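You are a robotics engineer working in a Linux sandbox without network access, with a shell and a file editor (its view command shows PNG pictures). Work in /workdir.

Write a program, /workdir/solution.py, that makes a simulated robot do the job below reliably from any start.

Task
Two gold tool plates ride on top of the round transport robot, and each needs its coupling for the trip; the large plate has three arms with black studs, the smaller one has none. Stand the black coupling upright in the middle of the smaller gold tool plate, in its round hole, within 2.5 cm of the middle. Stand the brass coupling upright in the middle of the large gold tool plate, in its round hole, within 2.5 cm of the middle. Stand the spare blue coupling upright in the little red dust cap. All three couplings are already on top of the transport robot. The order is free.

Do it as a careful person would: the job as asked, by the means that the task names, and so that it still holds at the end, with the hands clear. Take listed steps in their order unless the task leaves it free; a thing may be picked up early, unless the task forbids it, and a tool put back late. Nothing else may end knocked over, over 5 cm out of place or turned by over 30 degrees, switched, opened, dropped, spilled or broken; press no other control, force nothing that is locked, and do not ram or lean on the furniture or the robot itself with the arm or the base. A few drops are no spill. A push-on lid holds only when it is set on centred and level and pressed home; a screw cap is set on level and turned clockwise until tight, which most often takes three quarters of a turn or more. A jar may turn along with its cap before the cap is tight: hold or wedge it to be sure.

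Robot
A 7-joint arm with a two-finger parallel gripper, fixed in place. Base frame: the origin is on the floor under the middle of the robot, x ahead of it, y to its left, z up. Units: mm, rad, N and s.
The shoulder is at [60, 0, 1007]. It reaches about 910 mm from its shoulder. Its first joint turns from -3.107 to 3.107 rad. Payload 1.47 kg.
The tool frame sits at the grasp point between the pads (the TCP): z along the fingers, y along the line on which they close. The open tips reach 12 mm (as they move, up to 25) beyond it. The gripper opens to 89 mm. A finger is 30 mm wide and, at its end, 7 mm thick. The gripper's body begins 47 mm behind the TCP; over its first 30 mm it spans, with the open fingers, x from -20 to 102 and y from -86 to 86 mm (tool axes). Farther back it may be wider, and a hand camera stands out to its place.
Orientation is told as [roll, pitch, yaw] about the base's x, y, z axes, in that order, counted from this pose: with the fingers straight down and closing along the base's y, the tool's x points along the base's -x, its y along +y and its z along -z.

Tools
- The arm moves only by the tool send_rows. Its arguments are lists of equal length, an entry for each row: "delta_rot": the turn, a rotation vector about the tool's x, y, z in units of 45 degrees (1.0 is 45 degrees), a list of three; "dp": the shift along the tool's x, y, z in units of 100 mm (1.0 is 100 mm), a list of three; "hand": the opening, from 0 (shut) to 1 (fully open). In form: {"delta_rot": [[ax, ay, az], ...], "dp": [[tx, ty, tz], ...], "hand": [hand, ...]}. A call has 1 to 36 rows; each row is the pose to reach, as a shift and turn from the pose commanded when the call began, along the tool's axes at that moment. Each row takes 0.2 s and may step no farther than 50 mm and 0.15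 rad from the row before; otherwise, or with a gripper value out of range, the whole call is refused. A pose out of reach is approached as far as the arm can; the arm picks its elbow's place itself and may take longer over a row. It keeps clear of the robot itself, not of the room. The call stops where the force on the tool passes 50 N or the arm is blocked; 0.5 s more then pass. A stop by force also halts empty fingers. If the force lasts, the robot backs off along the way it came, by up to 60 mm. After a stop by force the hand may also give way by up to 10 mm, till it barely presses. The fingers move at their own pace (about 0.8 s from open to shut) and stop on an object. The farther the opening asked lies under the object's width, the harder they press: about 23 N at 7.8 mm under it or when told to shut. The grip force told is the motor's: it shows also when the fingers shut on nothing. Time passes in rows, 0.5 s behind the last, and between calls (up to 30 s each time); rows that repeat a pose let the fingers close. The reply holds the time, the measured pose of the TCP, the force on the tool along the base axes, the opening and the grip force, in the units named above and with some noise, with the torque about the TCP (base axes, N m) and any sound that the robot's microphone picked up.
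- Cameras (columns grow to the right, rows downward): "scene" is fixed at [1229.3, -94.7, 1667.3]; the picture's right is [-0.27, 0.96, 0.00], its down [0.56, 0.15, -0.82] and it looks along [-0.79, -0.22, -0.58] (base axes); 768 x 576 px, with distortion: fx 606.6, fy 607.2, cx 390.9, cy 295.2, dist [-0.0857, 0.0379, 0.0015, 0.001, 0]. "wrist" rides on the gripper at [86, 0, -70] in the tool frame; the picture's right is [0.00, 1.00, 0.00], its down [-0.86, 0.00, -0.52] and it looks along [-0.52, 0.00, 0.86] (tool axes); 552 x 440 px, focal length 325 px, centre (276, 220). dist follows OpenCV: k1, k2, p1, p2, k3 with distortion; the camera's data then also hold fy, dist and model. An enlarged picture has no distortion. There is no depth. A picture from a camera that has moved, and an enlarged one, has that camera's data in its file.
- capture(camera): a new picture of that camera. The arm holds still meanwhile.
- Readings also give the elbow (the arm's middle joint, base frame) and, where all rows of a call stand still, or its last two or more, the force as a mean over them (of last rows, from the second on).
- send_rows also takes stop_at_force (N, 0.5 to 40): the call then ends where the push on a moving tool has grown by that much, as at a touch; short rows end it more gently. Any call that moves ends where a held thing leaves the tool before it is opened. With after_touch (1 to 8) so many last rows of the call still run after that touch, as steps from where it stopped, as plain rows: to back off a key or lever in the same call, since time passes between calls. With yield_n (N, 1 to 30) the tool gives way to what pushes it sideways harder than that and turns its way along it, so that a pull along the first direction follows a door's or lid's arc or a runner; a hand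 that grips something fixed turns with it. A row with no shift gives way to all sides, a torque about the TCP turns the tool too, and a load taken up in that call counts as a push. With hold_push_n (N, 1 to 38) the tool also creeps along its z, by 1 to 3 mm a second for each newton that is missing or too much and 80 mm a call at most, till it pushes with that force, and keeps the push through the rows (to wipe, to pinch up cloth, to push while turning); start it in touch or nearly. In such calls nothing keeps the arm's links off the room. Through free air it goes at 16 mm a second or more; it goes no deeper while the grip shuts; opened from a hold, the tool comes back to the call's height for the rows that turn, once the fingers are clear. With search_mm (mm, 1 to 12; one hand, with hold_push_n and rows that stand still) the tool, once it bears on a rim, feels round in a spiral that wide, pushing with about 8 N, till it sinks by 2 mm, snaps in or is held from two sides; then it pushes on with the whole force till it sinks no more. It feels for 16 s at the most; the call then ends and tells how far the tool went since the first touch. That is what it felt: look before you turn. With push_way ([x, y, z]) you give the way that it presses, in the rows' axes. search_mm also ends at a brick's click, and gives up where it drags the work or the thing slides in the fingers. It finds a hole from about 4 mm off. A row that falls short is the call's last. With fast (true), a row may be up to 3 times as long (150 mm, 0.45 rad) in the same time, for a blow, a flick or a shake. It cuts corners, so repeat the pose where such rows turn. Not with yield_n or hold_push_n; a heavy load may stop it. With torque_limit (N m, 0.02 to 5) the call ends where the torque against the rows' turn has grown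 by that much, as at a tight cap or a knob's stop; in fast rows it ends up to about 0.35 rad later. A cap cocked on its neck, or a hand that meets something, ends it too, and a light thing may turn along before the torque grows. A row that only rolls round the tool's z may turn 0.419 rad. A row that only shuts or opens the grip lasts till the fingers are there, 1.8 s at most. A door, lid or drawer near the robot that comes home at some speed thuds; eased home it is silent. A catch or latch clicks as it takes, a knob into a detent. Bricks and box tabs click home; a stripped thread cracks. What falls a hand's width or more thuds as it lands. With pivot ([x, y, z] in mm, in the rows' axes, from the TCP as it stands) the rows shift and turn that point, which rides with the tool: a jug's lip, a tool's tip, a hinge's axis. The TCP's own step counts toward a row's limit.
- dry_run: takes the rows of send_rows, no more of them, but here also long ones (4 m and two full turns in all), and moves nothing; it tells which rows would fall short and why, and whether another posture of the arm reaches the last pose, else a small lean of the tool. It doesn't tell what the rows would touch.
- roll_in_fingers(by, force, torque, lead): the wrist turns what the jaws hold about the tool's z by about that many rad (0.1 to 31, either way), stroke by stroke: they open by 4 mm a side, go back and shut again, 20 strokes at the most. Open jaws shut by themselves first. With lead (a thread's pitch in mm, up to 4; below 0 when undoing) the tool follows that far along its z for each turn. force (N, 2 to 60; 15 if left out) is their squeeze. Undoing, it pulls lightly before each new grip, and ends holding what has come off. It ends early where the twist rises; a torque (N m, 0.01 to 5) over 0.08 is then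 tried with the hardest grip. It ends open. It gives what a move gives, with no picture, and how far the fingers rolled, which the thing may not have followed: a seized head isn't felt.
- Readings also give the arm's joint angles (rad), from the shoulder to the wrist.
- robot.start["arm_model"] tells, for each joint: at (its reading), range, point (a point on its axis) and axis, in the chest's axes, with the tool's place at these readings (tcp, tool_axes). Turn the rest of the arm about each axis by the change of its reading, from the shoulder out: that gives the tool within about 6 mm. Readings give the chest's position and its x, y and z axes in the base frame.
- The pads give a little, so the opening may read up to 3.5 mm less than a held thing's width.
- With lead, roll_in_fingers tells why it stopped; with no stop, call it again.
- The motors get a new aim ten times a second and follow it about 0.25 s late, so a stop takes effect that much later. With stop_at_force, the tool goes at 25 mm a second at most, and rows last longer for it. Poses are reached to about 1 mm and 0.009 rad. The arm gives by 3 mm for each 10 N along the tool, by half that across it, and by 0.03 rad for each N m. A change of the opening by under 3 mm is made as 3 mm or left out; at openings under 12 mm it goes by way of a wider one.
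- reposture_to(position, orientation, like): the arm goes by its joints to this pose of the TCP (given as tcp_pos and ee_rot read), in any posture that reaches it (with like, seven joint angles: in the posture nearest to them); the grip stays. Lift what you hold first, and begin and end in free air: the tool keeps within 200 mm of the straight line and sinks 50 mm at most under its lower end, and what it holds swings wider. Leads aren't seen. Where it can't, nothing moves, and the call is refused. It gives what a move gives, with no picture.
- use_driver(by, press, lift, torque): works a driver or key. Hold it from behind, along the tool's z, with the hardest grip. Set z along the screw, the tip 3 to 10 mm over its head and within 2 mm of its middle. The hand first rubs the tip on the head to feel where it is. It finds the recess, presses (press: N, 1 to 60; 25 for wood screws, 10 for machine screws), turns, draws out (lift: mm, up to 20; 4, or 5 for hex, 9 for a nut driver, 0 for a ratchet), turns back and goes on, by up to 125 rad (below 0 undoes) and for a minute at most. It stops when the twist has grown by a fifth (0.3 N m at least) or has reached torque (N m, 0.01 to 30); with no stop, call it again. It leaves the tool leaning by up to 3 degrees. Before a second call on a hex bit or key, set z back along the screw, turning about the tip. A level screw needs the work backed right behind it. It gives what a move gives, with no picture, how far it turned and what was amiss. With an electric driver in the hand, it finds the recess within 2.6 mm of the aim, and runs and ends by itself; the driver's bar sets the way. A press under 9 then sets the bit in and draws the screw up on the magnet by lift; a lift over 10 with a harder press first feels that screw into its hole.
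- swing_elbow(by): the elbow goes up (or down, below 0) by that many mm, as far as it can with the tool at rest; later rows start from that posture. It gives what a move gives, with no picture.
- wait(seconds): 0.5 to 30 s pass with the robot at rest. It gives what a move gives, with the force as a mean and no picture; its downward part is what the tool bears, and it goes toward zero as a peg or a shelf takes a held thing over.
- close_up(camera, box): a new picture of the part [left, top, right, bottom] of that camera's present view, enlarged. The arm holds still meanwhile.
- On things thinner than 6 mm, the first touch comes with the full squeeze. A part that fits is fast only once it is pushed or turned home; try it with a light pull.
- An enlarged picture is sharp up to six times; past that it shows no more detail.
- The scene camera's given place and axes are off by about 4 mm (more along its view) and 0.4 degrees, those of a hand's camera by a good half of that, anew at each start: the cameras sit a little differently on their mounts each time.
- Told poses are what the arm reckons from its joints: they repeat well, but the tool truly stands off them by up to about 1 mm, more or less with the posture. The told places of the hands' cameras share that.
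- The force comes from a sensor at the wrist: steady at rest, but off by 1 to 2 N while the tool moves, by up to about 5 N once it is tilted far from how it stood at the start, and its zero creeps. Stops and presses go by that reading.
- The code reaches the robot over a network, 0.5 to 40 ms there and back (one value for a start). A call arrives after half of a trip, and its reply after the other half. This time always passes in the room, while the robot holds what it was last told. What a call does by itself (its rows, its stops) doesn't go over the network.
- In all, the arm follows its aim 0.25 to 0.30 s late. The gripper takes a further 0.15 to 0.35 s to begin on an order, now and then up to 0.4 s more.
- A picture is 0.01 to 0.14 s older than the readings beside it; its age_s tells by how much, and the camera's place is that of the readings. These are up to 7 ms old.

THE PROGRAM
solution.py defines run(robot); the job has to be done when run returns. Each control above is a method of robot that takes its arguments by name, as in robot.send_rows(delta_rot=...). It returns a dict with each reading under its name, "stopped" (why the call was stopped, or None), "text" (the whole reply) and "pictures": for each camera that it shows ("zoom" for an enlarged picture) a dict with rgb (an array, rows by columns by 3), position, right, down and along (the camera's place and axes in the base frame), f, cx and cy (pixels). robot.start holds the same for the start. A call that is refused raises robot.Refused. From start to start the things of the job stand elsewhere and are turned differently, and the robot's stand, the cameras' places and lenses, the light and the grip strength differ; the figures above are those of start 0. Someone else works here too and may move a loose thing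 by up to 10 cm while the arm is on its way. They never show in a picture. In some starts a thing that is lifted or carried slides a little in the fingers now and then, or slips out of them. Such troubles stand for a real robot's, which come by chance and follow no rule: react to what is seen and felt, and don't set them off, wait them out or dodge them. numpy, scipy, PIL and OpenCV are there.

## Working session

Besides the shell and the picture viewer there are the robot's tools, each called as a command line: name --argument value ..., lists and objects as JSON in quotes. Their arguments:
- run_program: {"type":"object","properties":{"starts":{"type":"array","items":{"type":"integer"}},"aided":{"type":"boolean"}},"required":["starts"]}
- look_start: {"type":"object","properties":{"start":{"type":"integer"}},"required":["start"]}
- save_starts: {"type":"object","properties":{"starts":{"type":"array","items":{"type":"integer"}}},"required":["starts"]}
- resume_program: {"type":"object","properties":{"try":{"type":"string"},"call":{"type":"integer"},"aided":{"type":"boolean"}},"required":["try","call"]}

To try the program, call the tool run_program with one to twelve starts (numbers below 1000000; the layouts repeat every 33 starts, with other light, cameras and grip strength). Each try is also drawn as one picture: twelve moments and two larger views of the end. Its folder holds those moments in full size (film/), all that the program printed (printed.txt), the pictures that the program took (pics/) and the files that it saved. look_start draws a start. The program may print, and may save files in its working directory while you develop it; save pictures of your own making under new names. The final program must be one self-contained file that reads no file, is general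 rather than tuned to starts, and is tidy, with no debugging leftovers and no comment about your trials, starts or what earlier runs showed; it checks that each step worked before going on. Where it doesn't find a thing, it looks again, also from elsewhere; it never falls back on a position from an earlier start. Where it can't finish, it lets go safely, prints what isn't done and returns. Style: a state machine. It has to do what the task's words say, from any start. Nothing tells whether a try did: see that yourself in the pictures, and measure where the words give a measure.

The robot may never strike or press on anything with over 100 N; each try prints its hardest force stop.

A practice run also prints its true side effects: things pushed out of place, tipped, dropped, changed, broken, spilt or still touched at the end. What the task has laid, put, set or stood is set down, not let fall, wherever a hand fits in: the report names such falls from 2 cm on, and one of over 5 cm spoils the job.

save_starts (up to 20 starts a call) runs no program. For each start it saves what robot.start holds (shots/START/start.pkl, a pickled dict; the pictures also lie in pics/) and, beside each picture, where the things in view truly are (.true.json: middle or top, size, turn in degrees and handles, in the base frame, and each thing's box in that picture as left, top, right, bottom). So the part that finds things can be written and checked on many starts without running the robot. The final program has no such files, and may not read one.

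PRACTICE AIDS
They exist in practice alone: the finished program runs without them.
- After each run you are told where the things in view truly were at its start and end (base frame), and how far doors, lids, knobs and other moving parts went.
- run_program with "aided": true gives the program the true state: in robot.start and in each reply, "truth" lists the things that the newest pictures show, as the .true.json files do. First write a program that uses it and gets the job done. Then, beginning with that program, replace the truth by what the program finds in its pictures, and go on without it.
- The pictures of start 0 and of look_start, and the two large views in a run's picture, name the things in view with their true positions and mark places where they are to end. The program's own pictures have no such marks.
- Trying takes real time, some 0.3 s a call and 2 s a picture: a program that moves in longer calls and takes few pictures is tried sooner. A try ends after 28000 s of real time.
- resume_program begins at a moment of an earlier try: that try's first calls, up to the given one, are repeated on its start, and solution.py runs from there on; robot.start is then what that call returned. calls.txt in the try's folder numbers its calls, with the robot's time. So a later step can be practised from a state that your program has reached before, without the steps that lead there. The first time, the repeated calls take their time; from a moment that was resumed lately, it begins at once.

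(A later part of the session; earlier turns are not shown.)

View /workdir/v/a.jpg

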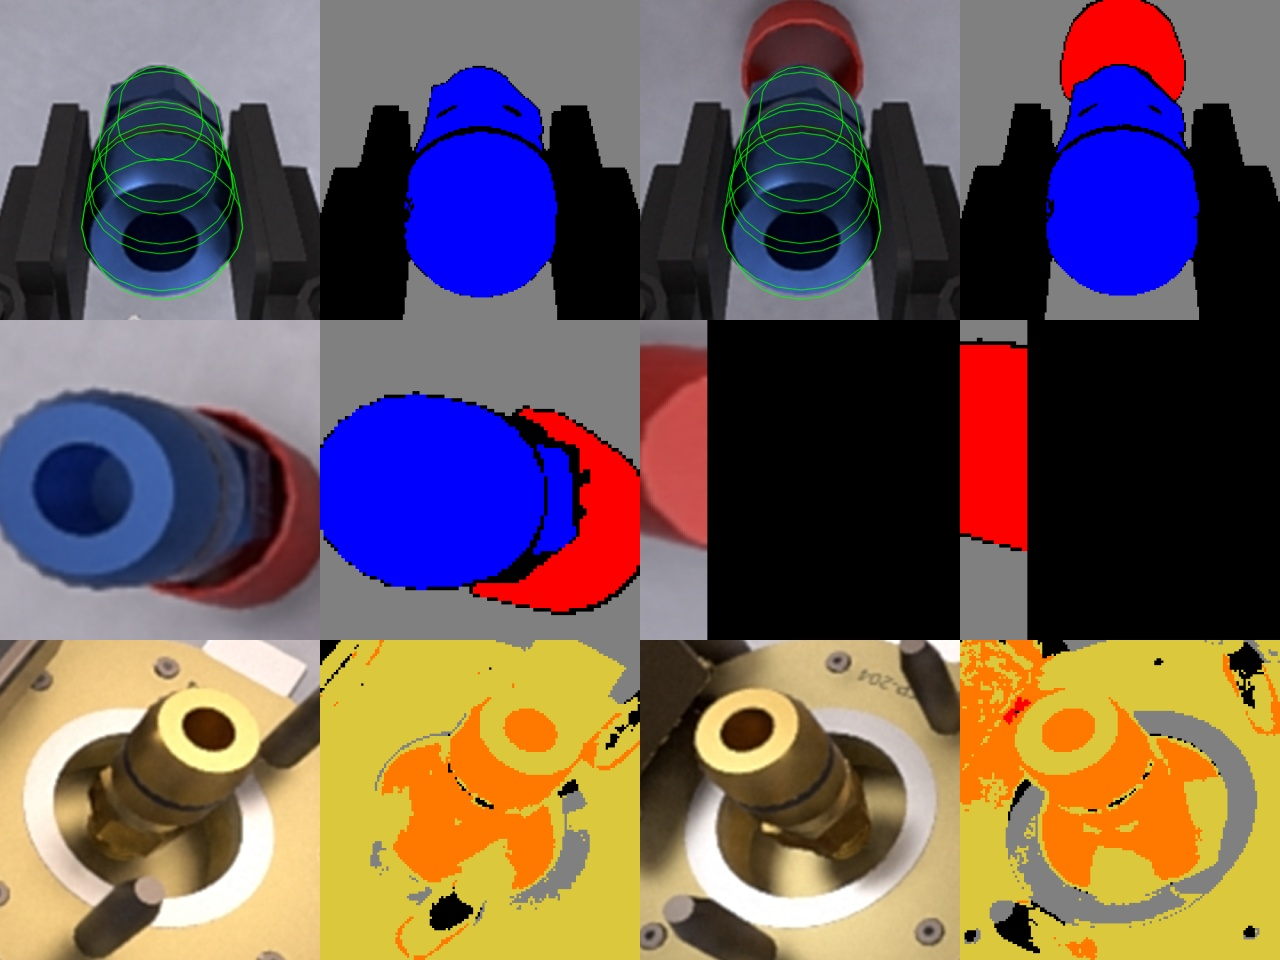

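```bash
cd /workdir; wc -l src/*.py; cat src/a_shapes.py src/b_vision.py
```

```text
  192 src/a_shapes.py
  376 src/b_vision.py
  173 src/c_arm.py
  194 src/d_plan.py
  296 src/e_job.py
 1231 total
"""Stand three couplings in two tool plates and a dust cap on the transport robot."""
from collections import Counter
from dataclasses import dataclass, replace
from functools import lru_cache

import cv2
import numpy as np
from scipy import ndimage, optimize
from scipy.spatial import ConvexHull
from scipy.spatial.transform import Rotation

# Lengths are in mm and angles in rad.
UP = np.array([0.0, 0.0, 1.0])
DECK = 1040.0                    # height of the transport robot's top
DECK_RADIUS = 350.0
JOBS = {"black": "small plate", "brass": "large plate", "blue": "cap"}
SEAT = {"small plate": 7.5, "large plate": 7.5, "cap": 5.5}        # floor over the deck
PLATE_TOP, HOLE_RADIUS = 27.5, 28.0
HALF_LENGTH = 27.5               # of a coupling
LYING, LYING_HEIGHT = 1.52, 14.5                                   # its lean and middle on its side
GREY, GOLD, BRASS, DARK, BLUE, RED, STEEL, HOLE, ROOM = range(9)   # paints


def unit(v):
    return v / np.linalg.norm(v)


def wrap(angle):
    return (angle + np.pi) % (2 * np.pi) - np.pi


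def turn(rotvec):
    return cv2.Rodrigues(np.asarray(rotvec, float))[0]


# ---------------------------------------------------------------- shapes

class Solid:
    """The convex hull of some corners, in one paint."""

    def __init__(self, corners, paint):
        self.corners = np.asarray(corners, float)
        self.paint = paint
        self.hull = ConvexHull(self.corners)
        self.planes = np.unique(self.hull.equations.round(5), axis=0)

    def distance(self, points):
        """A lower bound of each point's distance, negative inside."""
        return (points @ self.planes[:, :3].T + self.planes[:, 3]).max(axis=1)

    def skin(self, spacing):
        """Points spread over the surface."""
        points = []
        for a, b, c in self.corners[self.hull.simplices]:
            n = int(max(np.linalg.norm([a - b, b - c, c - a], axis=1)) / spacing) + 1
            i, j = np.triu_indices(n + 1)
            points.append(a + np.outer(i / n, b - a) + np.outer((n - j) / n, c - a))
        points = np.vstack(points)
        return points[np.unique((points / (0.6 * spacing)).round(), axis=0, return_index=True)[1]]


def drum(paint, radius, low, high, at=(0, 0), top_radius=None, sides=20):
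    angles = np.arange(sides) * 2 * np.pi / sides
    rings = ((radius, low), (top_radius or radius, high))
    return Solid([(at[0] + r * np.cos(a), at[1] + r * np.sin(a), z)
                  for r, z in rings for a in angles], paint)


def block(paint, xs, ys, zs, yaw=0.0):
    corners = np.array([(x, y, z) for x in xs for y in ys for z in zs], float)
    return Solid(corners @ turn(yaw * UP).T, paint)


def coupling_shape(paint):
    """Origin under the middle of the foot: thread, hexagon, neck, nut with its band, chamfer."""
    return [drum(paint, 10.5, 0, 11), drum(paint, 14.2, 11, 23), drum(STEEL, 12.3, 23, 30),
            drum(paint, 14.7, 30, 37), drum(DARK, 14.7, 37, 40), drum(paint, 15, 40, 50),
            drum(paint, 15, 50, 55, top_radius=12.3)]


def plate_shape(with_arms):
    """Origin under the middle of the hole, x towards the connector block."""
    solids = [drum(GOLD, 67, 0, PLATE_TOP, sides=40),
              drum(GREY, 36.5, 27, 27.7, sides=32), drum(HOLE, HOLE_RADIUS, 27, 27.9, sides=32),
              block(GOLD, (-85.5, -60), (-27, 27), (0, 26)),
              block(GOLD, (57, 103), (-35, 35), (0, 25)),
              block(DARK, (51, 91.5), (-29.5, 29.5), (25, 60)),
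              drum(DARK, 12, 20, 56, at=(71.5, -42), sides=12)]
    for pin in ((-22, -44), (-8.5, 44)):
        solids += [drum(DARK, 6.5, 27, 52, at=pin, sides=10),
                   drum(DARK, 6.5, 52, 61, at=pin, top_radius=3.5, sides=10)]
    if with_arms:
        solids.append(block(GREY, (-15, 15), (-80, -64), (0, 28)))
        for yaw, root, end in ((np.pi, 85, 119), (2.182, 64, 98), (-2.182, 64, 98)):
            stud = (end - 15) * np.array([np.cos(yaw), np.sin(yaw)])
            solids += [block(GOLD, (root, end), (-15.5, 15.5), (0, 26), yaw),
                       drum(DARK, 8.5, 26, 35, at=stud, sides=12)]
    return solids


SHAPES = {"large plate": plate_shape(True), "small plate": plate_shape(False), "cap": [drum(RED, 18, 0, 18)],
          "blue": coupling_shape(BLUE), "brass": coupling_shape(BRASS), "black": coupling_shape(DARK)}


@dataclass(frozen=True)
class Thing:
    """A named shape at a pose."""
    name: str
    pos: np.ndarray
    rot: np.ndarray

    @property
    def axis(self):
        return self.rot[:, 2]

    @property
    def lean(self):
        return np.arccos(np.clip(self.rot[2, 2], -1, 1))

    @property
    def middle(self):
        return self.pos + HALF_LENGTH * self.axis

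    def distance(self, points):
        local = (points - self.pos) @ self.rot
        span = np.linalg.norm(local[:, :2], axis=1)
        near = span < (200 if "plate" in self.name else 100)
        if not near.any():
            return np.inf
        gaps = np.min([s.distance(local[near]) for s in SHAPES[self.name]], axis=0)
        if "plate" in self.name:
            gaps = np.maximum(gaps, np.minimum(HOLE_RADIUS - span[near], local[near, 2] - SEAT[self.name]))
        return gaps.min()

    def seen_from(self, pos, rot):
        """The same thing in the frame of a tool at this pose."""
        return Thing(self.name, rot.T @ (self.pos - pos), rot.T @ self.rot)

    def carried_to(self, pos, rot):
        """From the tool's frame back to the base frame."""
        return Thing(self.name, pos + rot @ self.pos, rot @ self.rot)


def standing(name, xy, yaw=0.0, height=0.0):
    return Thing(name, np.array([xy[0], xy[1], DECK + height]), turn(yaw * UP))


def leaning(name, middle, azimuth, lean):
    """A coupling with its middle at a point and its top leaning towards `azimuth`."""
    rot = turn(azimuth * UP) @ turn([0, lean, 0])
    return Thing(name, middle - HALF_LENGTH * rot[:, 2], rot)


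def finger_tip(opening):
    """How far the tips reach beyond the TCP; the linkage draws them back as it opens."""
    return np.interp(opening, [0, 30, 45, 55, 70, 89], [24.5, 24.5, 23.5, 22, 18.5, 12])


@lru_cache(maxsize=None)
def hand_shape(opening):
    """The hand in the tool frame: pads first, then links, body, wrist and camera."""
    half, tip = opening / 2 + 0.65, finger_tip(opening)
    bend = np.interp(opening, [0, 30, 45, 89], [56, 66, 71, 87]), tip - np.interp(opening, [0, 89], [63, 78])
    pad = ((13, tip), (16, tip - 3), (16, tip - 40))
    solids = [Solid([(sx * x, s * y, z) for sx in (-1, 1) for x, z in pad for y in (half, half + 7)], DARK)
              for s in (-1, 1)]
    for s in (-1, 1):
        def link(width, *outline):
            return Solid([(x, s * y, z) for x in (-width, width) for y, z in outline], DARK)
        solids += [block(DARK, (-8, 8), (s * (half + 7), s * (half + 13)), (tip - 42, tip - 10)),
                   link(14, (half + 2, tip - 40), (half + 15, tip - 40), (half + 16, tip - 50),
                        (32, -52), (16, -52)),
                   link(7, (half + 14, tip - 42), (bend[0], bend[1] + 3), (bend[0], bend[1] - 3),
                        (50, -86), (half + 8, tip - 52))]
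    solids += [Solid([(sx * x, sy * y, z) for sx in (-1, 1) for sy in (-1, 1)
                      for x, y, z in ((21, 44, -47), (24, 52, -56), (38, 46, -160))], GREY),
               block(DARK, (-57, -30), (-18, 18), (-124, -82)),
               drum(GREY, 46, -260, -160, sides=12),
               block(DARK, (72, 106), (-15, 15), (-104, -70))]
    return solids


@lru_cache(maxsize=None)
def hand_skin(opening):
    return np.vstack([s.skin(5.0 if i < 8 else 8.0) for i, s in enumerate(hand_shape(opening))])




@lru_cache(maxsize=None)
def hand_corners(opening):
    return np.vstack([s.corners for s in hand_shape(opening)])


# ---------------------------------------------------------------- vision

CAMERA_AT = np.array([86.0, 0.0, -70.0])                 # the wrist camera in the tool frame
CAMERA_AXES = np.array([[0, -0.856, -0.517], [1, 0, 0], [0, -0.517, 0.856]])
LEAST_SEEN = {"black": 22, "brass": 22, "blue": 22, "cap": 22, "small plate": 80, "large plate": 90}
LEAST_MATCH, GOOD_MATCH = 0.25, 0.55
FINGER_PARTS = 8
HIDDEN = 0xFFF0                  # drawings hold 16 * height + paint, so the highest surface shows

# Brightness, red over green and green over blue, as logs relative to the deck: mean and spread.
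COLOURS = {GREY: ((-0.05, 0.0, 0.0), (0.2, 0.03, 0.04)),
           GOLD: ((-0.25, 0.105, 0.37), (0.5, 0.045, 0.11)),
           BRASS: ((-0.5, 0.2, 0.64), (0.55, 0.07, 0.14)),
           DARK: ((-1.2, 0.04, 0.05), (0.45, 0.09, 0.11)),
           BLUE: ((-0.8, -0.4, -0.47), (0.55, 0.14, 0.16)),
           RED: ((-1.0, 0.9, 0.08), (0.5, 0.3, 0.12))}
# How well a pixel of each colour (columns) passes for each paint (rows).
LIKENESS = np.array([[1.0, 0.0, 0.0, 0.0, 0.0, 0.0],
                     [0.1, 1.0, 0.6, 0.3, 0.0, 0.0],
                     [0.0, 0.4, 1.0, 0.3, 0.0, 0.0],
                     [0.0, 0.1, 0.1, 1.0, 0.1, 0.0],
                     [0.0, 0.0, 0.0, 0.3, 1.0, 0.0],
                     [0.0, 0.0, 0.0, 0.2, 0.0, 1.0],
                     [0.8, 0.6, 0.6, 0.8, 0.6, 0.0],
                     [0.1, 1.0, 0.8, 0.4, 0.0, 0.0],
                     [0.9, 0.3, 0.1, 0.7, 0.1, 0.6]], np.float32)


class Camera:
    """Where a picture was taken from, and its lens."""

    def __init__(self, picture, offset=np.zeros(3)):
        self.rgb = picture["rgb"]
        self.axes = np.column_stack([picture["right"], picture["down"], picture["along"]])
        self.pos = np.asarray(picture["position"], float) + self.axes @ offset
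        self.focal = np.array([picture["f"], picture.get("fy") or picture["f"]])
        self.centre = np.array([picture["cx"], picture["cy"]]) - 0.5
        self.dist = picture.get("dist")

    def project(self, points):
        local = (points - self.pos) @ self.axes
        xy = np.clip(local[..., :2] / np.maximum(local[..., 2:], 1.0), -4, 4)
        if self.dist is not None:
            k1, k2, p1, p2, k3 = self.dist
            xy = np.clip(xy, -1.2, 1.2)
            r2 = (xy ** 2).sum(axis=-1, keepdims=True)
            xy = xy * (1 + r2 * (k1 + r2 * (k2 + r2 * k3)) + 2 * (xy @ [[p2], [p1]])) + r2 * [p2, p1]
        return self.centre + self.focal * xy

    def from_above(self, image, xy, height, outside=0.0):
        """The image's values at the places `xy` of a level plane."""
        uv = self.project(np.dstack([xy, np.full(xy.shape[:2], height)])).astype(np.float32)
        return cv2.remap(image, uv, None, cv2.INTER_LINEAR, borderValue=outside)

    def on_deck(self):
        """Where each pixel's ray meets the plane of the deck."""
        rows, columns = self.rgb.shape[:2]
        xy = (np.dstack(np.meshgrid(np.arange(columns), np.arange(rows))) - self.centre) / self.focal
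        if self.dist is not None:
            xy = cv2.undistortPoints(xy.reshape(-1, 1, 2), np.eye(3), np.array(self.dist)).reshape(xy.shape)
        rays = xy @ self.axes[:, :2].T + self.axes[:, 2]
        return self.pos[:2] + rays[..., :2] * (DECK - self.pos[2]) / np.minimum(rays[..., 2:], -1e-3)

    def draw(self, solids, pos, rot):
        """(window, drawing) of the solids at a pose."""
        corners = pos + np.vstack([s.corners for s in solids]) @ rot.T
        uv = self.project(corners)
        low = np.clip(uv.min(axis=0), 0, self.rgb.shape[1::-1]).astype(int)
        high = np.clip(uv.max(axis=0) + 2, 0, self.rgb.shape[1::-1]).astype(int)
        drawing = np.zeros((high - low)[::-1], np.uint16)
        if drawing.size:
            firsts = np.cumsum([0] + [len(s.corners) for s in solids])
            tops = np.clip(np.maximum.reduceat(corners[:, 2], firsts[:-1]) - DECK, 1, 999)
            order = np.argsort(tops)
            if abs(rot[2, 2]) < 0.7:
                order = np.argsort(-np.add.reduceat(np.linalg.norm(corners - self.pos, axis=1), firsts[:-1])
                                   / np.diff(firsts))
            outline = ((uv - low) * 16).astype(np.int32)
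            for i in order:
                cv2.fillConvexPoly(drawing, cv2.convexHull(outline[firsts[i]:firsts[i + 1]]),
                                   16 * int(tops[i]) + solids[i].paint, cv2.LINE_8, 4)
        return np.s_[low[1]:high[1], low[0]:high[0]], drawing


def grid(centre, half, step):
    ticks = np.arange(-half, half + step / 2, step)
    return np.dstack(np.meshgrid(centre[0] + ticks, centre[1] + ticks))


def find_deck(camera):
    """The middle of the deck, from the dark rim round it, or None."""
    step = 4.0
    places = grid((300, 0), 1100, step)
    light = camera.from_above(np.log(camera.rgb.mean(axis=2, dtype=np.float32) + 8), places, DECK, np.nan)
    slope = np.nan_to_num(np.dstack(np.gradient(cv2.GaussianBlur(light, (5, 5), 0.8)))[..., ::-1])
    slope /= np.linalg.norm(slope, axis=2, keepdims=True) + 0.04
    ring = grid((0, 0), DECK_RADIUS + 12, step)
    span = np.linalg.norm(ring, axis=2, keepdims=True) + 1e-6
    weight = np.exp(-((span - DECK_RADIUS) / 5) ** 2)
    inward = (-ring / span * weight / weight.sum()).astype(np.float32)
    votes = sum(cv2.filter2D(slope[..., k], -1, inward[..., k], borderType=cv2.BORDER_CONSTANT) for k in (0, 1))
    return places.reshape(-1, 2)[votes.argmax()] if votes.max() > 0.25 else None


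class View(Camera):
    """A picture read as paints, with the deck and the hand drawn in."""

    def __init__(self, picture, deck, hand=None, known=(), offset=np.zeros(3)):
        super().__init__(picture, offset)
        self.deck = deck
        span = np.linalg.norm(self.on_deck() - deck, axis=2)
        self.empty = np.where(span < DECK_RADIUS - 8, GREY, ROOM).astype(np.uint16)
        if hand:
            window, drawing = self.draw(*hand)
            covered = np.zeros(span.shape, np.uint8)
            covered[window] = drawing > 0
            self.empty[cv2.dilate(covered, np.ones((7, 7))) > 0] = HIDDEN
        self.scores = self.read_paints(self.drawing(known) == GREY)

    def read_paints(self, bare_deck):
        rgb = cv2.GaussianBlur(self.rgb.astype(np.float32), (3, 3), 0.5)
        deck = np.median(rgb[bare_deck] if bare_deck.sum() > 500 else rgb.reshape(-1, 3), axis=0)
        logs = np.log((rgb / deck + 0.04) / 1.04)
        colour = logs @ np.array([[1 / 3, 1, 0], [1 / 3, -1, 1], [1 / 3, 0, -1]], np.float32)
        odds = np.dstack([(1 + (((colour - np.float32(mean)) / np.float32(spread)) ** 2).sum(axis=2) / 8) ** -5.5
                          / float(np.prod(spread)) for mean, spread in COLOURS.values()])
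        scores = (odds / odds.sum(axis=2, keepdims=True)) @ LIKENESS.T
        glare = (colour[..., 0] > 0.12) & (rgb[..., 0] > 245) & (colour[..., 2] > 0.04)
        scores[glare] = np.maximum(scores[glare], LIKENESS[:, GOLD])
        return scores

    def drawing(self, things):
        whole = self.empty.copy()
        for thing in things:
            window, part = self.draw(SHAPES[thing.name], thing.pos, thing.rot)
            whole[window] = np.maximum(whole[window], part)
        return whole


class Backdrop:
    """A view with the other things drawn in, against which poses of one thing are judged."""

    def __init__(self, view, others):
        self.view = view
        self.drawing = view.drawing(others)
        self.scores = np.take_along_axis(view.scores, self.drawing[..., None] & 15, axis=2)[..., 0]

    def compare(self, solids, pos, rot):
        """(gain, area): how much better the picture is explained, and over how many pixels."""
        window, part = self.view.draw(solids, pos, rot)
        rows, columns = np.nonzero(part > self.drawing[window])
        gain = self.view.scores[window][rows, columns, part[rows, columns] & 15].sum()
        return float(gain - self.scores[window][rows, columns].sum()), len(rows)

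    def gain(self, thing):
        return self.compare(SHAPES[thing.name], thing.pos, thing.rot)[0]

    def least_area(self, thing):
        depth = max((thing.pos - self.view.pos) @ self.view.axes[:, 2], 50.0)
        return (LEAST_SEEN[thing.name] * self.view.focal[0] / depth) ** 2

    def in_sight(self, thing):
        return self.compare(SHAPES[thing.name], thing.pos, thing.rot)[1] > self.least_area(thing)

    def match(self, thing):
        """Towards 1 where the thing shows in this pose, 0 or below where it doesn't."""
        gain, area = self.compare(SHAPES[thing.name], thing.pos, thing.rot)
        return gain / max(area, self.least_area(thing))

    def spots(self, name, count):
        """The places with the most of the thing's paint that nothing else accounts for."""
        step = 3.0
        if "plate" in name:
            span = np.linalg.norm(grid((0, 0), 66, step), axis=2)
            height, pattern = PLATE_TOP, np.where((span > 28) & (span < 37), -2.0, span < 66)
        else:
            span = np.linalg.norm(grid((0, 0), 24, step), axis=2)
            height, pattern = 20.0, np.exp(-(span / 16) ** 2)
        places = grid(self.view.deck, DECK_RADIUS + 20, step)
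        extra = np.maximum(self.view.scores[..., SHAPES[name][0].paint] - self.scores, 0)
        extra[self.drawing == HIDDEN] = 0
        heat = cv2.filter2D(self.view.from_above(extra, places, DECK + height), -1, pattern / pattern.sum())
        heat[np.linalg.norm(places - self.view.deck, axis=2) > DECK_RADIUS + 10] = 0
        peaks = (heat == ndimage.maximum_filter(heat, len(pattern))) & (heat > 0.1)
        return [np.r_[xy, DECK + height] for xy in places[peaks][np.argsort(-heat[peaks])[:count]]]


def climb(merit, steps, rounds=2):
    """The change that has the most merit, searched from no change in steps of about this size."""
    steps, best = np.asarray(steps, float), np.zeros(len(steps))
    for size in 0.5 ** np.arange(rounds) * (-1) ** np.arange(rounds):
        simplex = best + size * np.vstack([np.zeros(len(steps)), np.eye(len(steps))])
        best = optimize.minimize(lambda x: x @ x - merit(x * steps), best, method="Nelder-Mead",
                                 options=dict(initial_simplex=simplex, xatol=0.04, fatol=np.inf,
                                              maxfev=60 * len(steps))).x
    return best * steps


def fit_level(thing, backdrops, step=4.0):
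    """Slide the thing, and turn it about the vertical, until it fits the pictures best."""
    round_about_z = "plate" not in thing.name and thing.lean < 0.01

    def moved(change):
        spin = turn(change[2] * UP) if len(change) > 2 else np.eye(3)
        pivot = thing.middle
        return Thing(thing.name, pivot + spin @ (thing.pos - pivot) + np.r_[change[:2], 0], spin @ thing.rot)
    steps = [step, step] if round_about_z else [step, step, step / (60 if "plate" in thing.name else 20)]
    return moved(climb(lambda change: sum(b.gain(moved(change)) for b in backdrops), steps))


def resting_poses(name, spot, eye, others):
    """Ways in which a thing could rest so as to be seen at this spot."""
    def on_ray(height):
        return spot + (spot - eye) * (DECK + height - spot[2]) / (spot[2] - eye[2])

    if "plate" in name:
        return [standing(name, spot, yaw) for yaw in np.radians(np.arange(0, 360, 10))]
    if name == "cap":
        return [standing(name, on_ray(12))]
    floors = [0.0]
    for other in others:
        if other.name in SEAT and np.linalg.norm((on_ray(35) - other.pos)[:2]) < 22:
            floors.append(SEAT[other.name])
        if "plate" in other.name and other.distance(on_ray(42)[None] - 20 * UP) < 0:
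            floors.append(PLATE_TOP)
    poses = [leaning(name, on_ray(floor + HALF_LENGTH), 0, 0) for floor in floors]
    return poses + [leaning(name, on_ray(floor + LYING_HEIGHT), azimuth, LYING)
                    for floor in floors if floor in (0, PLATE_TOP)
                    for azimuth in np.radians(np.arange(0, 360, 30))]


def search(name, backdrop, others):
    """The pose in which the thing shows best anywhere in one picture, or None."""
    found = []
    for spot in backdrop.spots(name, 4):
        poses = sorted(resting_poses(name, spot, backdrop.view.pos, others), key=backdrop.gain, reverse=True)
        tried = poses[:3] + [p for p in poses[3:] if p.lean < 0.01 and name in JOBS]
        fits = [fit_level(p, [backdrop], 8.0 if "plate" in name else 4.0) for p in tried]
        found.append(max(fits, key=lambda p: backdrop.gain(p) * (1.12 if p.lean < 0.01 else 1)))
    best = max(found, key=backdrop.match, default=None)
    return best if best and backdrop.match(best) > LEAST_MATCH else None


def tool_in(picture):
    """The tool's pose that goes with a picture of the wrist camera."""
    rot = np.column_stack([picture["right"], picture["down"], picture["along"]]) @ CAMERA_AXES.T
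    return picture["position"] - rot @ CAMERA_AT, rot


def mount_offset(picture, opening, deck, things):
    """How far the wrist camera sits off its told place, from a picture of the empty fingers."""
    backdrop = Backdrop(View(picture, deck, known=things), things)
    fingers, (pos, rot) = hand_shape(round(opening, 1))[:FINGER_PARTS], tool_in(picture)
    return climb(lambda offset: backdrop.compare(fingers, pos - backdrop.view.axes @ offset, rot)[0],
                 [2.0, 2.0, 2.0], rounds=3)


def fit_free(thing, backdrops, step=3.0):
    """Fit a coupling's place and lean to pictures from several sides."""
    def moved(change):
        rot = thing.rot @ turn([*change[3:], 0])
        return Thing(thing.name, thing.middle + change[:3] - HALF_LENGTH * rot[:, 2], rot)
    best = moved(climb(lambda change: sum(b.gain(moved(change)) for b in backdrops), [step] * 3 + [step / 20] * 2))
    return leaning(best.name, best.middle, np.arctan2(best.axis[1], best.axis[0]), best.lean)


def coupling_pose(name, backdrops, others):
    """A coupling's pose from pictures taken from several sides, or None."""
    def gain(thing):
        return sum(b.gain(thing) for b in backdrops)

    sightings = [(search(name, b, others), b.view.pos) for b in backdrops]
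    sightings = [(thing, eye) for thing, eye in sightings if thing]
    if not sightings:
        return None
    rests = [pose for thing, eye in sightings for pose in resting_poses(name, thing.middle, eye, others)]
    rests = sorted(rests, key=gain, reverse=True)[:4] + [thing for thing, _ in sightings]
    rest = max((fit_level(pose, backdrops) for pose in rests), key=gain)

    middles = [rest.middle]
    if len(sightings) > 1:
        across = [np.eye(3) - np.outer(*[unit(thing.middle - eye)] * 2) for thing, eye in sightings]
        middles.append(np.linalg.lstsq(sum(across), sum(m @ eye for m, (_, eye) in zip(across, sightings)),
                                       rcond=None)[0])
    seeds = [leaning(name, middle, azimuth, lean) for middle in middles
             for lean in np.radians([5, 35, 65, 90, 115, 145, 175]) for azimuth in np.radians(np.arange(0, 360, 30))]
    seeds = sorted(seeds, key=gain, reverse=True)[:4]
    seeds += [Thing(name, s.pos + 2 * HALF_LENGTH * s.axis, s.rot * [-1, 1, -1]) for s in seeds[:2]]
    free = max((fit_free(seed, backdrops) for seed in seeds), key=gain)

    area = sum(b.least_area(rest) for b in backdrops)
    best = free if gain(free) - gain(rest) > 0.15 * area else rest
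    return best if sum(b.match(best) > LEAST_MATCH for b in backdrops) > 1 else None


def fit_held(thing, backdrop, closing):
    """Fit a held coupling, which may have slid or turned a little between the pads."""
    across = unit(np.cross(closing, thing.axis))
    grip = thing.pos + 41 * thing.axis
    doubt = np.array([2.5, 1.0, 2.5, 0.06])

    def moved(change):
        spin = turn(change[3] * closing)
        shift = change[0] * across + change[1] * closing + change[2] * thing.axis
        return Thing(thing.name, grip + shift + spin @ (thing.pos - grip), spin @ thing.rot)
    return moved(climb(lambda change: backdrop.gain(moved(change)) - 15 * np.sum((change / doubt) ** 2), doubt))


class Eyes:
    """Takes pictures and keeps track of what stands where."""

    def __init__(self, robot, arm):
        self.robot, self.arm = robot, arm
        self.things = {}
        self.deck = None
        self.offset = np.zeros(3)
        self.seen_close = set()

    def others(self, name):
        return [thing for other, thing in self.things.items() if other != name]

    def picture(self, camera):
        return self.robot.capture(camera=camera)["pictures"][camera]

    def calibrate(self):
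        """Needs the empty fingers in front of the deck."""
        picture = self.picture("wrist")
        offset = mount_offset(picture, self.arm.gap, self.deck, self.things.values())
        self.offset = offset if np.abs(offset).max() < 12 else np.zeros(3)
        self.update(self.wrist_view(picture))

    def wrist_view(self, picture=None):
        picture = picture or self.picture("wrist")
        fingers = hand_shape(round(self.arm.gap))[:FINGER_PARTS]
        return View(picture, self.deck, (fingers, *tool_in(picture)), self.things.values(), self.offset)

    def survey(self, picture=None):
        """Look for the missing things with the scene camera."""
        picture = picture or self.picture("scene")
        if self.deck is None:
            self.deck = find_deck(Camera(picture))
        if self.deck is None:
            return
        view = View(picture, self.deck, (hand_shape(round(self.arm.gap)), self.arm.pos, self.arm.rot))
        found = []
        for name in SHAPES:
            thing = search(name, Backdrop(view, found), found)
            if thing:
                found.append(thing)
                self.things.setdefault(name, thing)

    def update(self, view, skip=()):
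        """Refit what a wrist picture shows; returns the names of the things seen."""
        seen = set()
        for name in SHAPES:
            if name in skip:
                continue
            others = self.others(name)
            backdrop, thing = Backdrop(view, others), self.things.get(name)
            if thing and not backdrop.in_sight(thing):
                continue
            thing = thing and fit_level(thing, [backdrop])
            if not thing or backdrop.match(thing) < GOOD_MATCH:
                fits = [fit for fit in (thing, search(name, backdrop, others)) if fit]
                thing = max(fits, key=backdrop.gain, default=None)
            if thing and backdrop.match(thing) > LEAST_MATCH:
                self.things[name] = thing
                seen.add(name)
        self.seen_close |= seen
        return seen

    def forget(self, name):
        self.things.pop(name, None)
        self.seen_close.discard(name)
```

```bash
cd /workdir; cat src/c_arm.py src/d_plan.py
```

```text
# ---------------------------------------------------------------- arm

SHOULDER = np.array([60.0, 0.0, 1007.0])
TOOL_DOWN = np.diag([-1.0, 1.0, -1.0])
UPPER_ARM, FOREARM = (297.7, 0.177), (351.2, -0.222)     # length, forward lean at zero
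WRIST_BACK, WRIST_SIDE = 247.0, 76.0                     # sixth joint from the TCP
FULL_OPENING = 89
TRAVEL_HEIGHT = DECK + 75.0      # of the lowest part that moves: over pins, blocks and seated couplings


def tool_axes(heading, tilt):
    """Fingers leaning from straight down towards `heading`, closing level, camera on top."""
    return turn(heading * UP) @ turn([0, -tilt, 0]) @ np.diag([1.0, -1.0, -1.0])


def bearing(pos):
    return np.arctan2(pos[1] - SHOULDER[1], pos[0] - SHOULDER[0])


def radius(pos):
    return np.hypot(pos[0] - SHOULDER[0], pos[1] - SHOULDER[1])


def around(angle, distance, height):
    return np.array([SHOULDER[0] + distance * np.cos(angle),
                     SHOULDER[1] + distance * np.sin(angle), height])


def stance(pos, rot):
    """A pose seen from the shoulder: bearing, radius, height, the fingers' lean (2) and the hand's roll."""
    rot = turn(-bearing(pos) * UP) @ rot
    normal = np.cross(-UP, rot[:, 2])
    lean = normal / np.sinc(np.arccos(np.clip(-rot[2, 2], -1, 1)) / np.pi)
    level = turn(-lean) @ rot
    return np.array([bearing(pos), radius(pos), pos[2], *lean[:2], np.arctan2(level[1, 0], level[0, 0])])


def arc(pos, rot, to_pos, to_rot):
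    """A path between two poses that never winds the wrist past its ends."""
    first, last = stance(pos, rot), stance(to_pos, to_rot)

    def path(t):
        angle, distance, height, *lean, roll = first + t * (last - first)
        return around(angle, distance, height), turn(angle * UP) @ turn([*lean, 0]) @ tool_axes(roll, 0)
    return path


def spare_reach(pos, rot):
    """How much farther the arm could stretch than this pose needs."""
    span = pos - WRIST_BACK * rot[:, 2] - SHOULDER
    along = span @ rot[:, 2]
    across = np.linalg.norm(span - along * rot[:, 2])
    return UPPER_ARM[0] + FOREARM[0] - np.hypot(along, across - WRIST_SIDE)


def plain_posture(pos, tilt):
    """Joint angles with the elbow up and the arm and the tool in one upright plane."""
    rot = tool_axes(bearing(pos), tilt)
    wrist = pos - WRIST_BACK * rot[:, 2] - WRIST_SIDE * rot[:, 0]
    out, high = radius(wrist) * np.cos(bearing(wrist) - bearing(pos)), wrist[2] - SHOULDER[2]
    a, b = UPPER_ARM[0], FOREARM[0]
    bend = np.arccos(np.clip((out ** 2 + high ** 2 - a * a - b * b) / (2 * a * b), -1, 1))
    lift = np.arctan2(out, high) - np.arctan2(b * np.sin(bend), a + b * np.cos(bend)) - UPPER_ARM[1]
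    elbow = bend + UPPER_ARM[1] - FOREARM[1]
    return np.array([bearing(pos), lift, 0, elbow, 0, np.pi - tilt - lift - elbow, 0])


class Arm:
    """Moves the tool and keeps track of its commanded pose."""

    def __init__(self, robot):
        self.robot = robot
        self.reading = robot.start
        self.pos, self.rot = self.measured()
        self.opening = FULL_OPENING
        self.load = None         # the held coupling in the tool frame

    def measured(self):
        rot = Rotation.from_euler("xyz", self.reading["ee_rot"]).as_matrix() @ TOOL_DOWN
        return np.array(self.reading["tcp_pos"], float), rot

    @property
    def gap(self):
        return self.reading["opening"]

    @property
    def holds(self):
        return self.opening == 0 and self.gap > 15

    def is_at(self, pos, rot, within=2.0):
        here, axes = self.measured()
        twist = Rotation.from_matrix(rot.T @ axes).magnitude()
        return np.linalg.norm(here - pos) < within and twist < 0.008 * within

    def follow(self, poses, **options):
        """Send the poses as rows; True if the last one was reached without a stop."""
        for first in range(0, len(poses), 36):
            rows = poses[first:first + 36]
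            self.reading = self.robot.send_rows(
                dp=[(self.rot.T @ (p - self.pos) / 100).tolist() for p, _ in rows],
                delta_rot=[(Rotation.from_matrix(self.rot.T @ r).as_rotvec() / (np.pi / 4)).tolist()
                           for _, r in rows],
                hand=[self.opening / FULL_OPENING] * len(rows), **options)
            self.pos, self.rot = rows[-1]
            if self.reading["stopped"] or not self.is_at(self.pos, self.rot):
                self.pos, self.rot = self.measured()
                if self.reading["stopped"] or not self.is_at(*rows[-1], within=6.0):
                    return False
        return True

    def trace(self, path, step, **options):
        """Follow path(0..1) with a soft start and end, in rows of `step` at most."""
        probe = [(self.pos, self.rot)] + [path(t) for t in np.linspace(0.05, 1, 20)]
        need = max(max(np.linalg.norm(p - q) / step, Rotation.from_matrix(r.T @ s).magnitude() / 0.1)
                   for (p, r), (q, s) in zip(probe, probe[1:]))
        count = int(np.ceil(20 * need))
        speeds = np.r_[0.4, np.ones(count - 1), 0.6] if count > 1 else np.ones(1)
        return self.follow([path(t) for t in np.cumsum(speeds) / speeds.sum()], **options)

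    def shift(self, pos, rot=None, step=25.0, **options):
        """Go in a straight line."""
        start, axes = self.pos, self.rot
        twist = np.zeros(3) if rot is None else Rotation.from_matrix(rot @ axes.T).as_rotvec()
        return self.trace(lambda t: (start + t * (pos - start), turn(t * twist) @ axes), step, **options)

    def aloft(self, pos, rot):
        """The pose, raised so far that the hand and its load pass over everything."""
        corners = [hand_corners(round(self.gap)), hand_corners(self.opening or round(self.gap))]
        if self.load:
            corners += [self.load.pos + s.corners @ self.load.rot.T for s in SHAPES[self.load.name]]
        return np.r_[pos[:2], max(pos[2], TRAVEL_HEIGHT - (np.vstack(corners) @ rot[2]).min())], rot

    def rise(self):
        pos, _ = self.aloft(self.pos, self.rot)
        return pos[2] - self.pos[2] < 0.5 or self.shift(pos, step=20.0)

    def travel(self, pos, rot):
        """Go over everything in an arc about the shoulder, which keeps the arm near its upright plane."""
        pos, rot = self.aloft(pos, rot)
        if not self.rise() and self.reading["stopped"]:
            return False
        for _ in range(2):
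            path = arc(self.pos, self.rot, pos, rot)
            done = self.trace(lambda t: self.aloft(*path(t)), 25.0 if self.load else 35.0)
            if self.reading["stopped"] or (done and self.is_at(pos, rot)):
                break
        return done

    def grip(self, opening):
        self.opening = opening
        self.follow([(self.pos, self.rot)] * 2)

    def unwind(self):
        """Roll the last joint to the middle of its range, which puts the camera outward."""
        pos, rot, angle = self.pos, self.rot, -self.reading["joint angles"][6]
        count = int(abs(angle) / 0.25) + 1
        self.follow([(pos, rot @ turn(angle * (i + 1) / count * UP)) for i in range(count)])

    def straighten(self, tilt):
        """With the tool high up and pointing outward, bring the arm into its plain posture."""
        pos, rot = self.pos, tool_axes(bearing(self.pos), tilt)
        like = plain_posture(pos, tilt)
        if np.abs(like - self.reading["joint angles"]).max() < 0.25:
            return
        try:
            self.reading = self.robot.reposture_to(
                position=pos.tolist(), like=like.tolist(),
                orientation=Rotation.from_matrix(rot @ TOOL_DOWN).as_euler("xyz").tolist())
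        except self.robot.Refused:
            return
        self.pos, self.rot = (pos, rot) if self.is_at(pos, rot) else self.measured()


# ---------------------------------------------------------------- planning

HOVER = 80.0                     # height over a grasp from which the hand comes down on it
OVERVIEW_TILT = 0.75
ENOUGH_ROOM, LEAST_ROOM = 10.0, 1.0
PLACE_COSTS = {"seat": 0.0, "stand": 12.0, "lay": 24.0}


@dataclass(frozen=True)
class Stop:
    """A tool pose for picking or placing."""
    kind: str
    pos: np.ndarray
    rot: np.ndarray
    cost: float


def upright_hold(name, tilt):
    """A coupling in the tool frame, its nut across the pads with the tool leaning by `tilt`."""
    rot = tool_axes(0.0, tilt).T
    lowest_contact = np.array([-13.0 * min(1.0, tilt / 0.7), 0.0, 22.0])
    return Thing(name, lowest_contact - 33.0 * rot[:, 2], rot)


def side_hold(name, tilt, depth, lowest):
    """The same for any tilt: the tips go `depth` past the axis, which they meet from `lowest` upward."""
    rot = tool_axes(0.0, tilt).T
    tipward = rot[:, 0] * np.sign(np.sin(tilt))
    farthest = 14 * abs(tipward[0]) + 24 * tipward[2]
    axis = (farthest - depth) * tipward + np.outer(np.arange(-40, 60), rot[:, 2])
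    on_pad = axis[(np.abs(axis[:, 0]) < 14) & (axis[:, 2] < 24)]
    return Thing(name, on_pad[0] - lowest * rot[:, 2], rot)


def is_endwise(hold):
    return abs(hold.axis[1]) > 0.7


def hold_tilt(hold):
    """The tool's lean at which the held coupling is upright."""
    return np.arctan2(hold.axis[0], -hold.axis[2])


def pick_opening(hold):
    return 71 if is_endwise(hold) else 46


def free_opening(hold):
    return 66 if is_endwise(hold) else 39


def grasps(thing):
    """(cost, hold, tool axes) of the ways to take a coupling as it rests."""
    spins = [turn(angle * UP) for angle in np.radians(np.arange(0, 360, 10))]
    if thing.lean < 0.15:
        for tilt in np.radians(np.arange(10, 71, 5)):
            hold = upright_hold(thing.name, tilt)
            for side in np.radians(np.arange(-120, 121, 5)):
                yield 0.0, hold, tool_axes(bearing(thing.pos) + side, tilt)
        return
    for tilt in np.radians([*range(-150, -19, 10), *range(20, 80, 5), *range(80, 151, 10)]):
        for cost, depth, lowest in ((0, 11.5, 30), (3, 11.5, 15), (4, 7.5, 32), (7, 7.5, 14)):
            hold = side_hold(thing.name, tilt, depth, lowest)
            for spin in spins:
                yield cost, hold, thing.rot @ spin @ hold.rot.T
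    for end in (-1, 1):
        rot = turn([end * np.pi / 2, 0, 0])
        for aside, ahead in ((0, 11), (-5, 12), (5, 12), (-9, 13), (9, 13), (-9, 17), (9, 17)):
            hold = Thing(thing.name, np.array([aside, 0, ahead]) - HALF_LENGTH * rot[:, 2], rot)
            for spin in spins:
                yield 2 + abs(aside) / 4, hold, thing.rot @ spin @ rot.T


def strain(pos, rot):
    """A cost for poses that twist, stretch or fold the arm; infinite out of reach."""
    if rot[2, 2] > -0.33 or abs(rot[2, 1]) > 0.5:
        return np.inf
    spare = spare_reach(pos + HOVER * UP, rot)
    if spare < 6:
        return np.inf
    sideways, outward, roll = stance(pos, rot)[3:]
    if abs(roll) > 2.8:
        return np.inf
    return (1.5 * abs(roll) + 3 * abs(sideways) + 2 * np.hypot(sideways, outward) + 6 * abs(rot[2, 1])
            + max(0, 20 - spare) / 5 + max(0, spare - 350) / 30)


def crowding(pos, rot, opening, obstacles):
    """A cost for the hand coming near the deck or other things; infinite where it would touch."""
    skin = hand_skin(opening)
    points = pos + skin @ rot.T
    room = ((points[:, 2] - DECK) * np.where(skin[:, 2] > 10, 4, 1)).min()
    points = points[points[:, 2] < TRAVEL_HEIGHT + 20]
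    for obstacle in obstacles:
        room = min(room, obstacle.distance(points)) if room >= LEAST_ROOM else room
    return max(0, ENOUGH_ROOM - room) + 3 * max(0, 4 - room) if room >= LEAST_ROOM else np.inf


def free_spots(deck, obstacles, near):
    """(cost, place) of bare places on the deck within easy reach."""
    spots = []
    for distance in range(390, 640, 40):
        for aside in range(-280, 281, 40):
            spot = around(bearing(deck) + aside / distance, distance, DECK)
            room = min([o.distance(spot[None] + 15 * UP) for o in obstacles], default=np.inf)
            edge = DECK_RADIUS - np.linalg.norm(spot[:2] - deck)
            if min(room, edge) > 35:
                spots.append((max(0, 75 - room) / 8 + max(0, 110 - edge) / 15 + abs(distance - 450) / 60
                              + np.linalg.norm((spot - near)[:2]) / 200, spot))
    return sorted(spots, key=lambda spot: spot[0])[:8]


def placings(hold, goal, spots):
    """Ways to put a held coupling down: in its seat, or else upright or lying on a free spot."""
    tilt = hold_tilt(hold)
    if goal and not is_endwise(hold) and 0.15 < tilt < 1.3:
        foot = goal.pos + SEAT[goal.name] * UP
        for side in np.radians(np.arange(-90, 91, 5)):
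            rot = tool_axes(bearing(foot) + side, tilt)
            yield Stop("seat", foot - rot @ hold.pos, rot, 0.0)
    for cost, spot in spots:
        for heading in bearing(spot) + np.radians(np.arange(-150, 151, 30)):
            if is_endwise(hold):
                leans = np.radians([0, -20, 20, 40])
            else:
                leans = [tilt - np.sign(tilt) * LYING]
                rot = tool_axes(heading, tilt)
                yield Stop("stand", spot - rot @ hold.pos, rot, cost)
            for lean in leans:
                rot = tool_axes(heading, lean)
                yield Stop("lay", spot + LYING_HEIGHT * UP - rot @ hold.middle, rot, cost)


def best_place(hold, goal, spots, obstacles):
    """The cheapest way to put a held coupling down, or None."""
    stops = [replace(s, cost=s.cost + PLACE_COSTS[s.kind] + strain(s.pos, s.rot)) for s in placings(hold, goal, spots)]
    best, limit = None, np.inf
    for stop in sorted(stops, key=lambda s: s.cost):
        if stop.cost >= limit:
            break
        cost = stop.cost + crowding(stop.pos, stop.rot, free_opening(hold), obstacles)
        if cost < limit:
            best, limit = replace(stop, cost=cost), cost
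    return best


def best_move(thing, goal, spots, obstacles):
    """(hold, pick, place) of the cheapest way to bring a coupling nearer to its seat, or None."""
    picks = []
    for cost, hold, rot in grasps(thing):
        pos = thing.middle - rot @ hold.middle
        picks.append((hold, Stop("pick", pos, rot, cost + strain(pos, rot))))
    best, limit, places = None, np.inf, {}
    for hold, pick in sorted(picks, key=lambda option: option[1].cost):
        if pick.cost >= limit:
            break
        if id(hold) in places and (not places[id(hold)] or pick.cost + places[id(hold)].cost >= limit):
            continue
        cost = pick.cost + crowding(pick.pos, pick.rot, pick_opening(hold), obstacles)
        if cost < limit:
            if id(hold) not in places:
                places[id(hold)] = best_place(hold, goal, spots, obstacles)
            place = places[id(hold)]
            if place and cost + place.cost < limit:
                best, limit = (hold, replace(pick, cost=cost), place), cost + place.cost
    return best


def lookout(point, aside=0.0):
    """A tool pose from which the wrist camera sees a point on the deck clear of the fingers."""
    distance = np.interp(radius(point), [300, 500, 900, 1000], [255, 420, 760, 810])
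    tilt = np.interp(radius(point), [300, 500, 900], [0.35, 0.7, 1.08])
    angle = bearing(point) + aside / distance
    return around(angle, distance, DECK + 110), tool_axes(angle, tilt)


def standoff(place):
    """How far short of a seat the camera sees it past the held coupling."""
    if place.kind != "seat":
        return np.zeros(3)
    tilt = np.arccos(-place.rot[2, 2])
    return np.interp(tilt, [0.5, 0.95, 1.25], [45, 85, 135]) * np.cross(UP, place.rot[:, 1])


def is_near(thing, planned):
    """Whether a coupling still rests about as a grasp was planned for."""
    return np.linalg.norm(thing.middle - planned.middle) < 8 and thing.axis @ planned.axis > np.cos(0.25)


def is_seated(thing, goal):
    offset = thing.pos - goal.pos - SEAT[goal.name] * UP
    return thing.lean < 0.2 and abs(offset[2]) < 7 and np.hypot(*offset[:2]) < (8 if goal.name == "cap" else 18)
```

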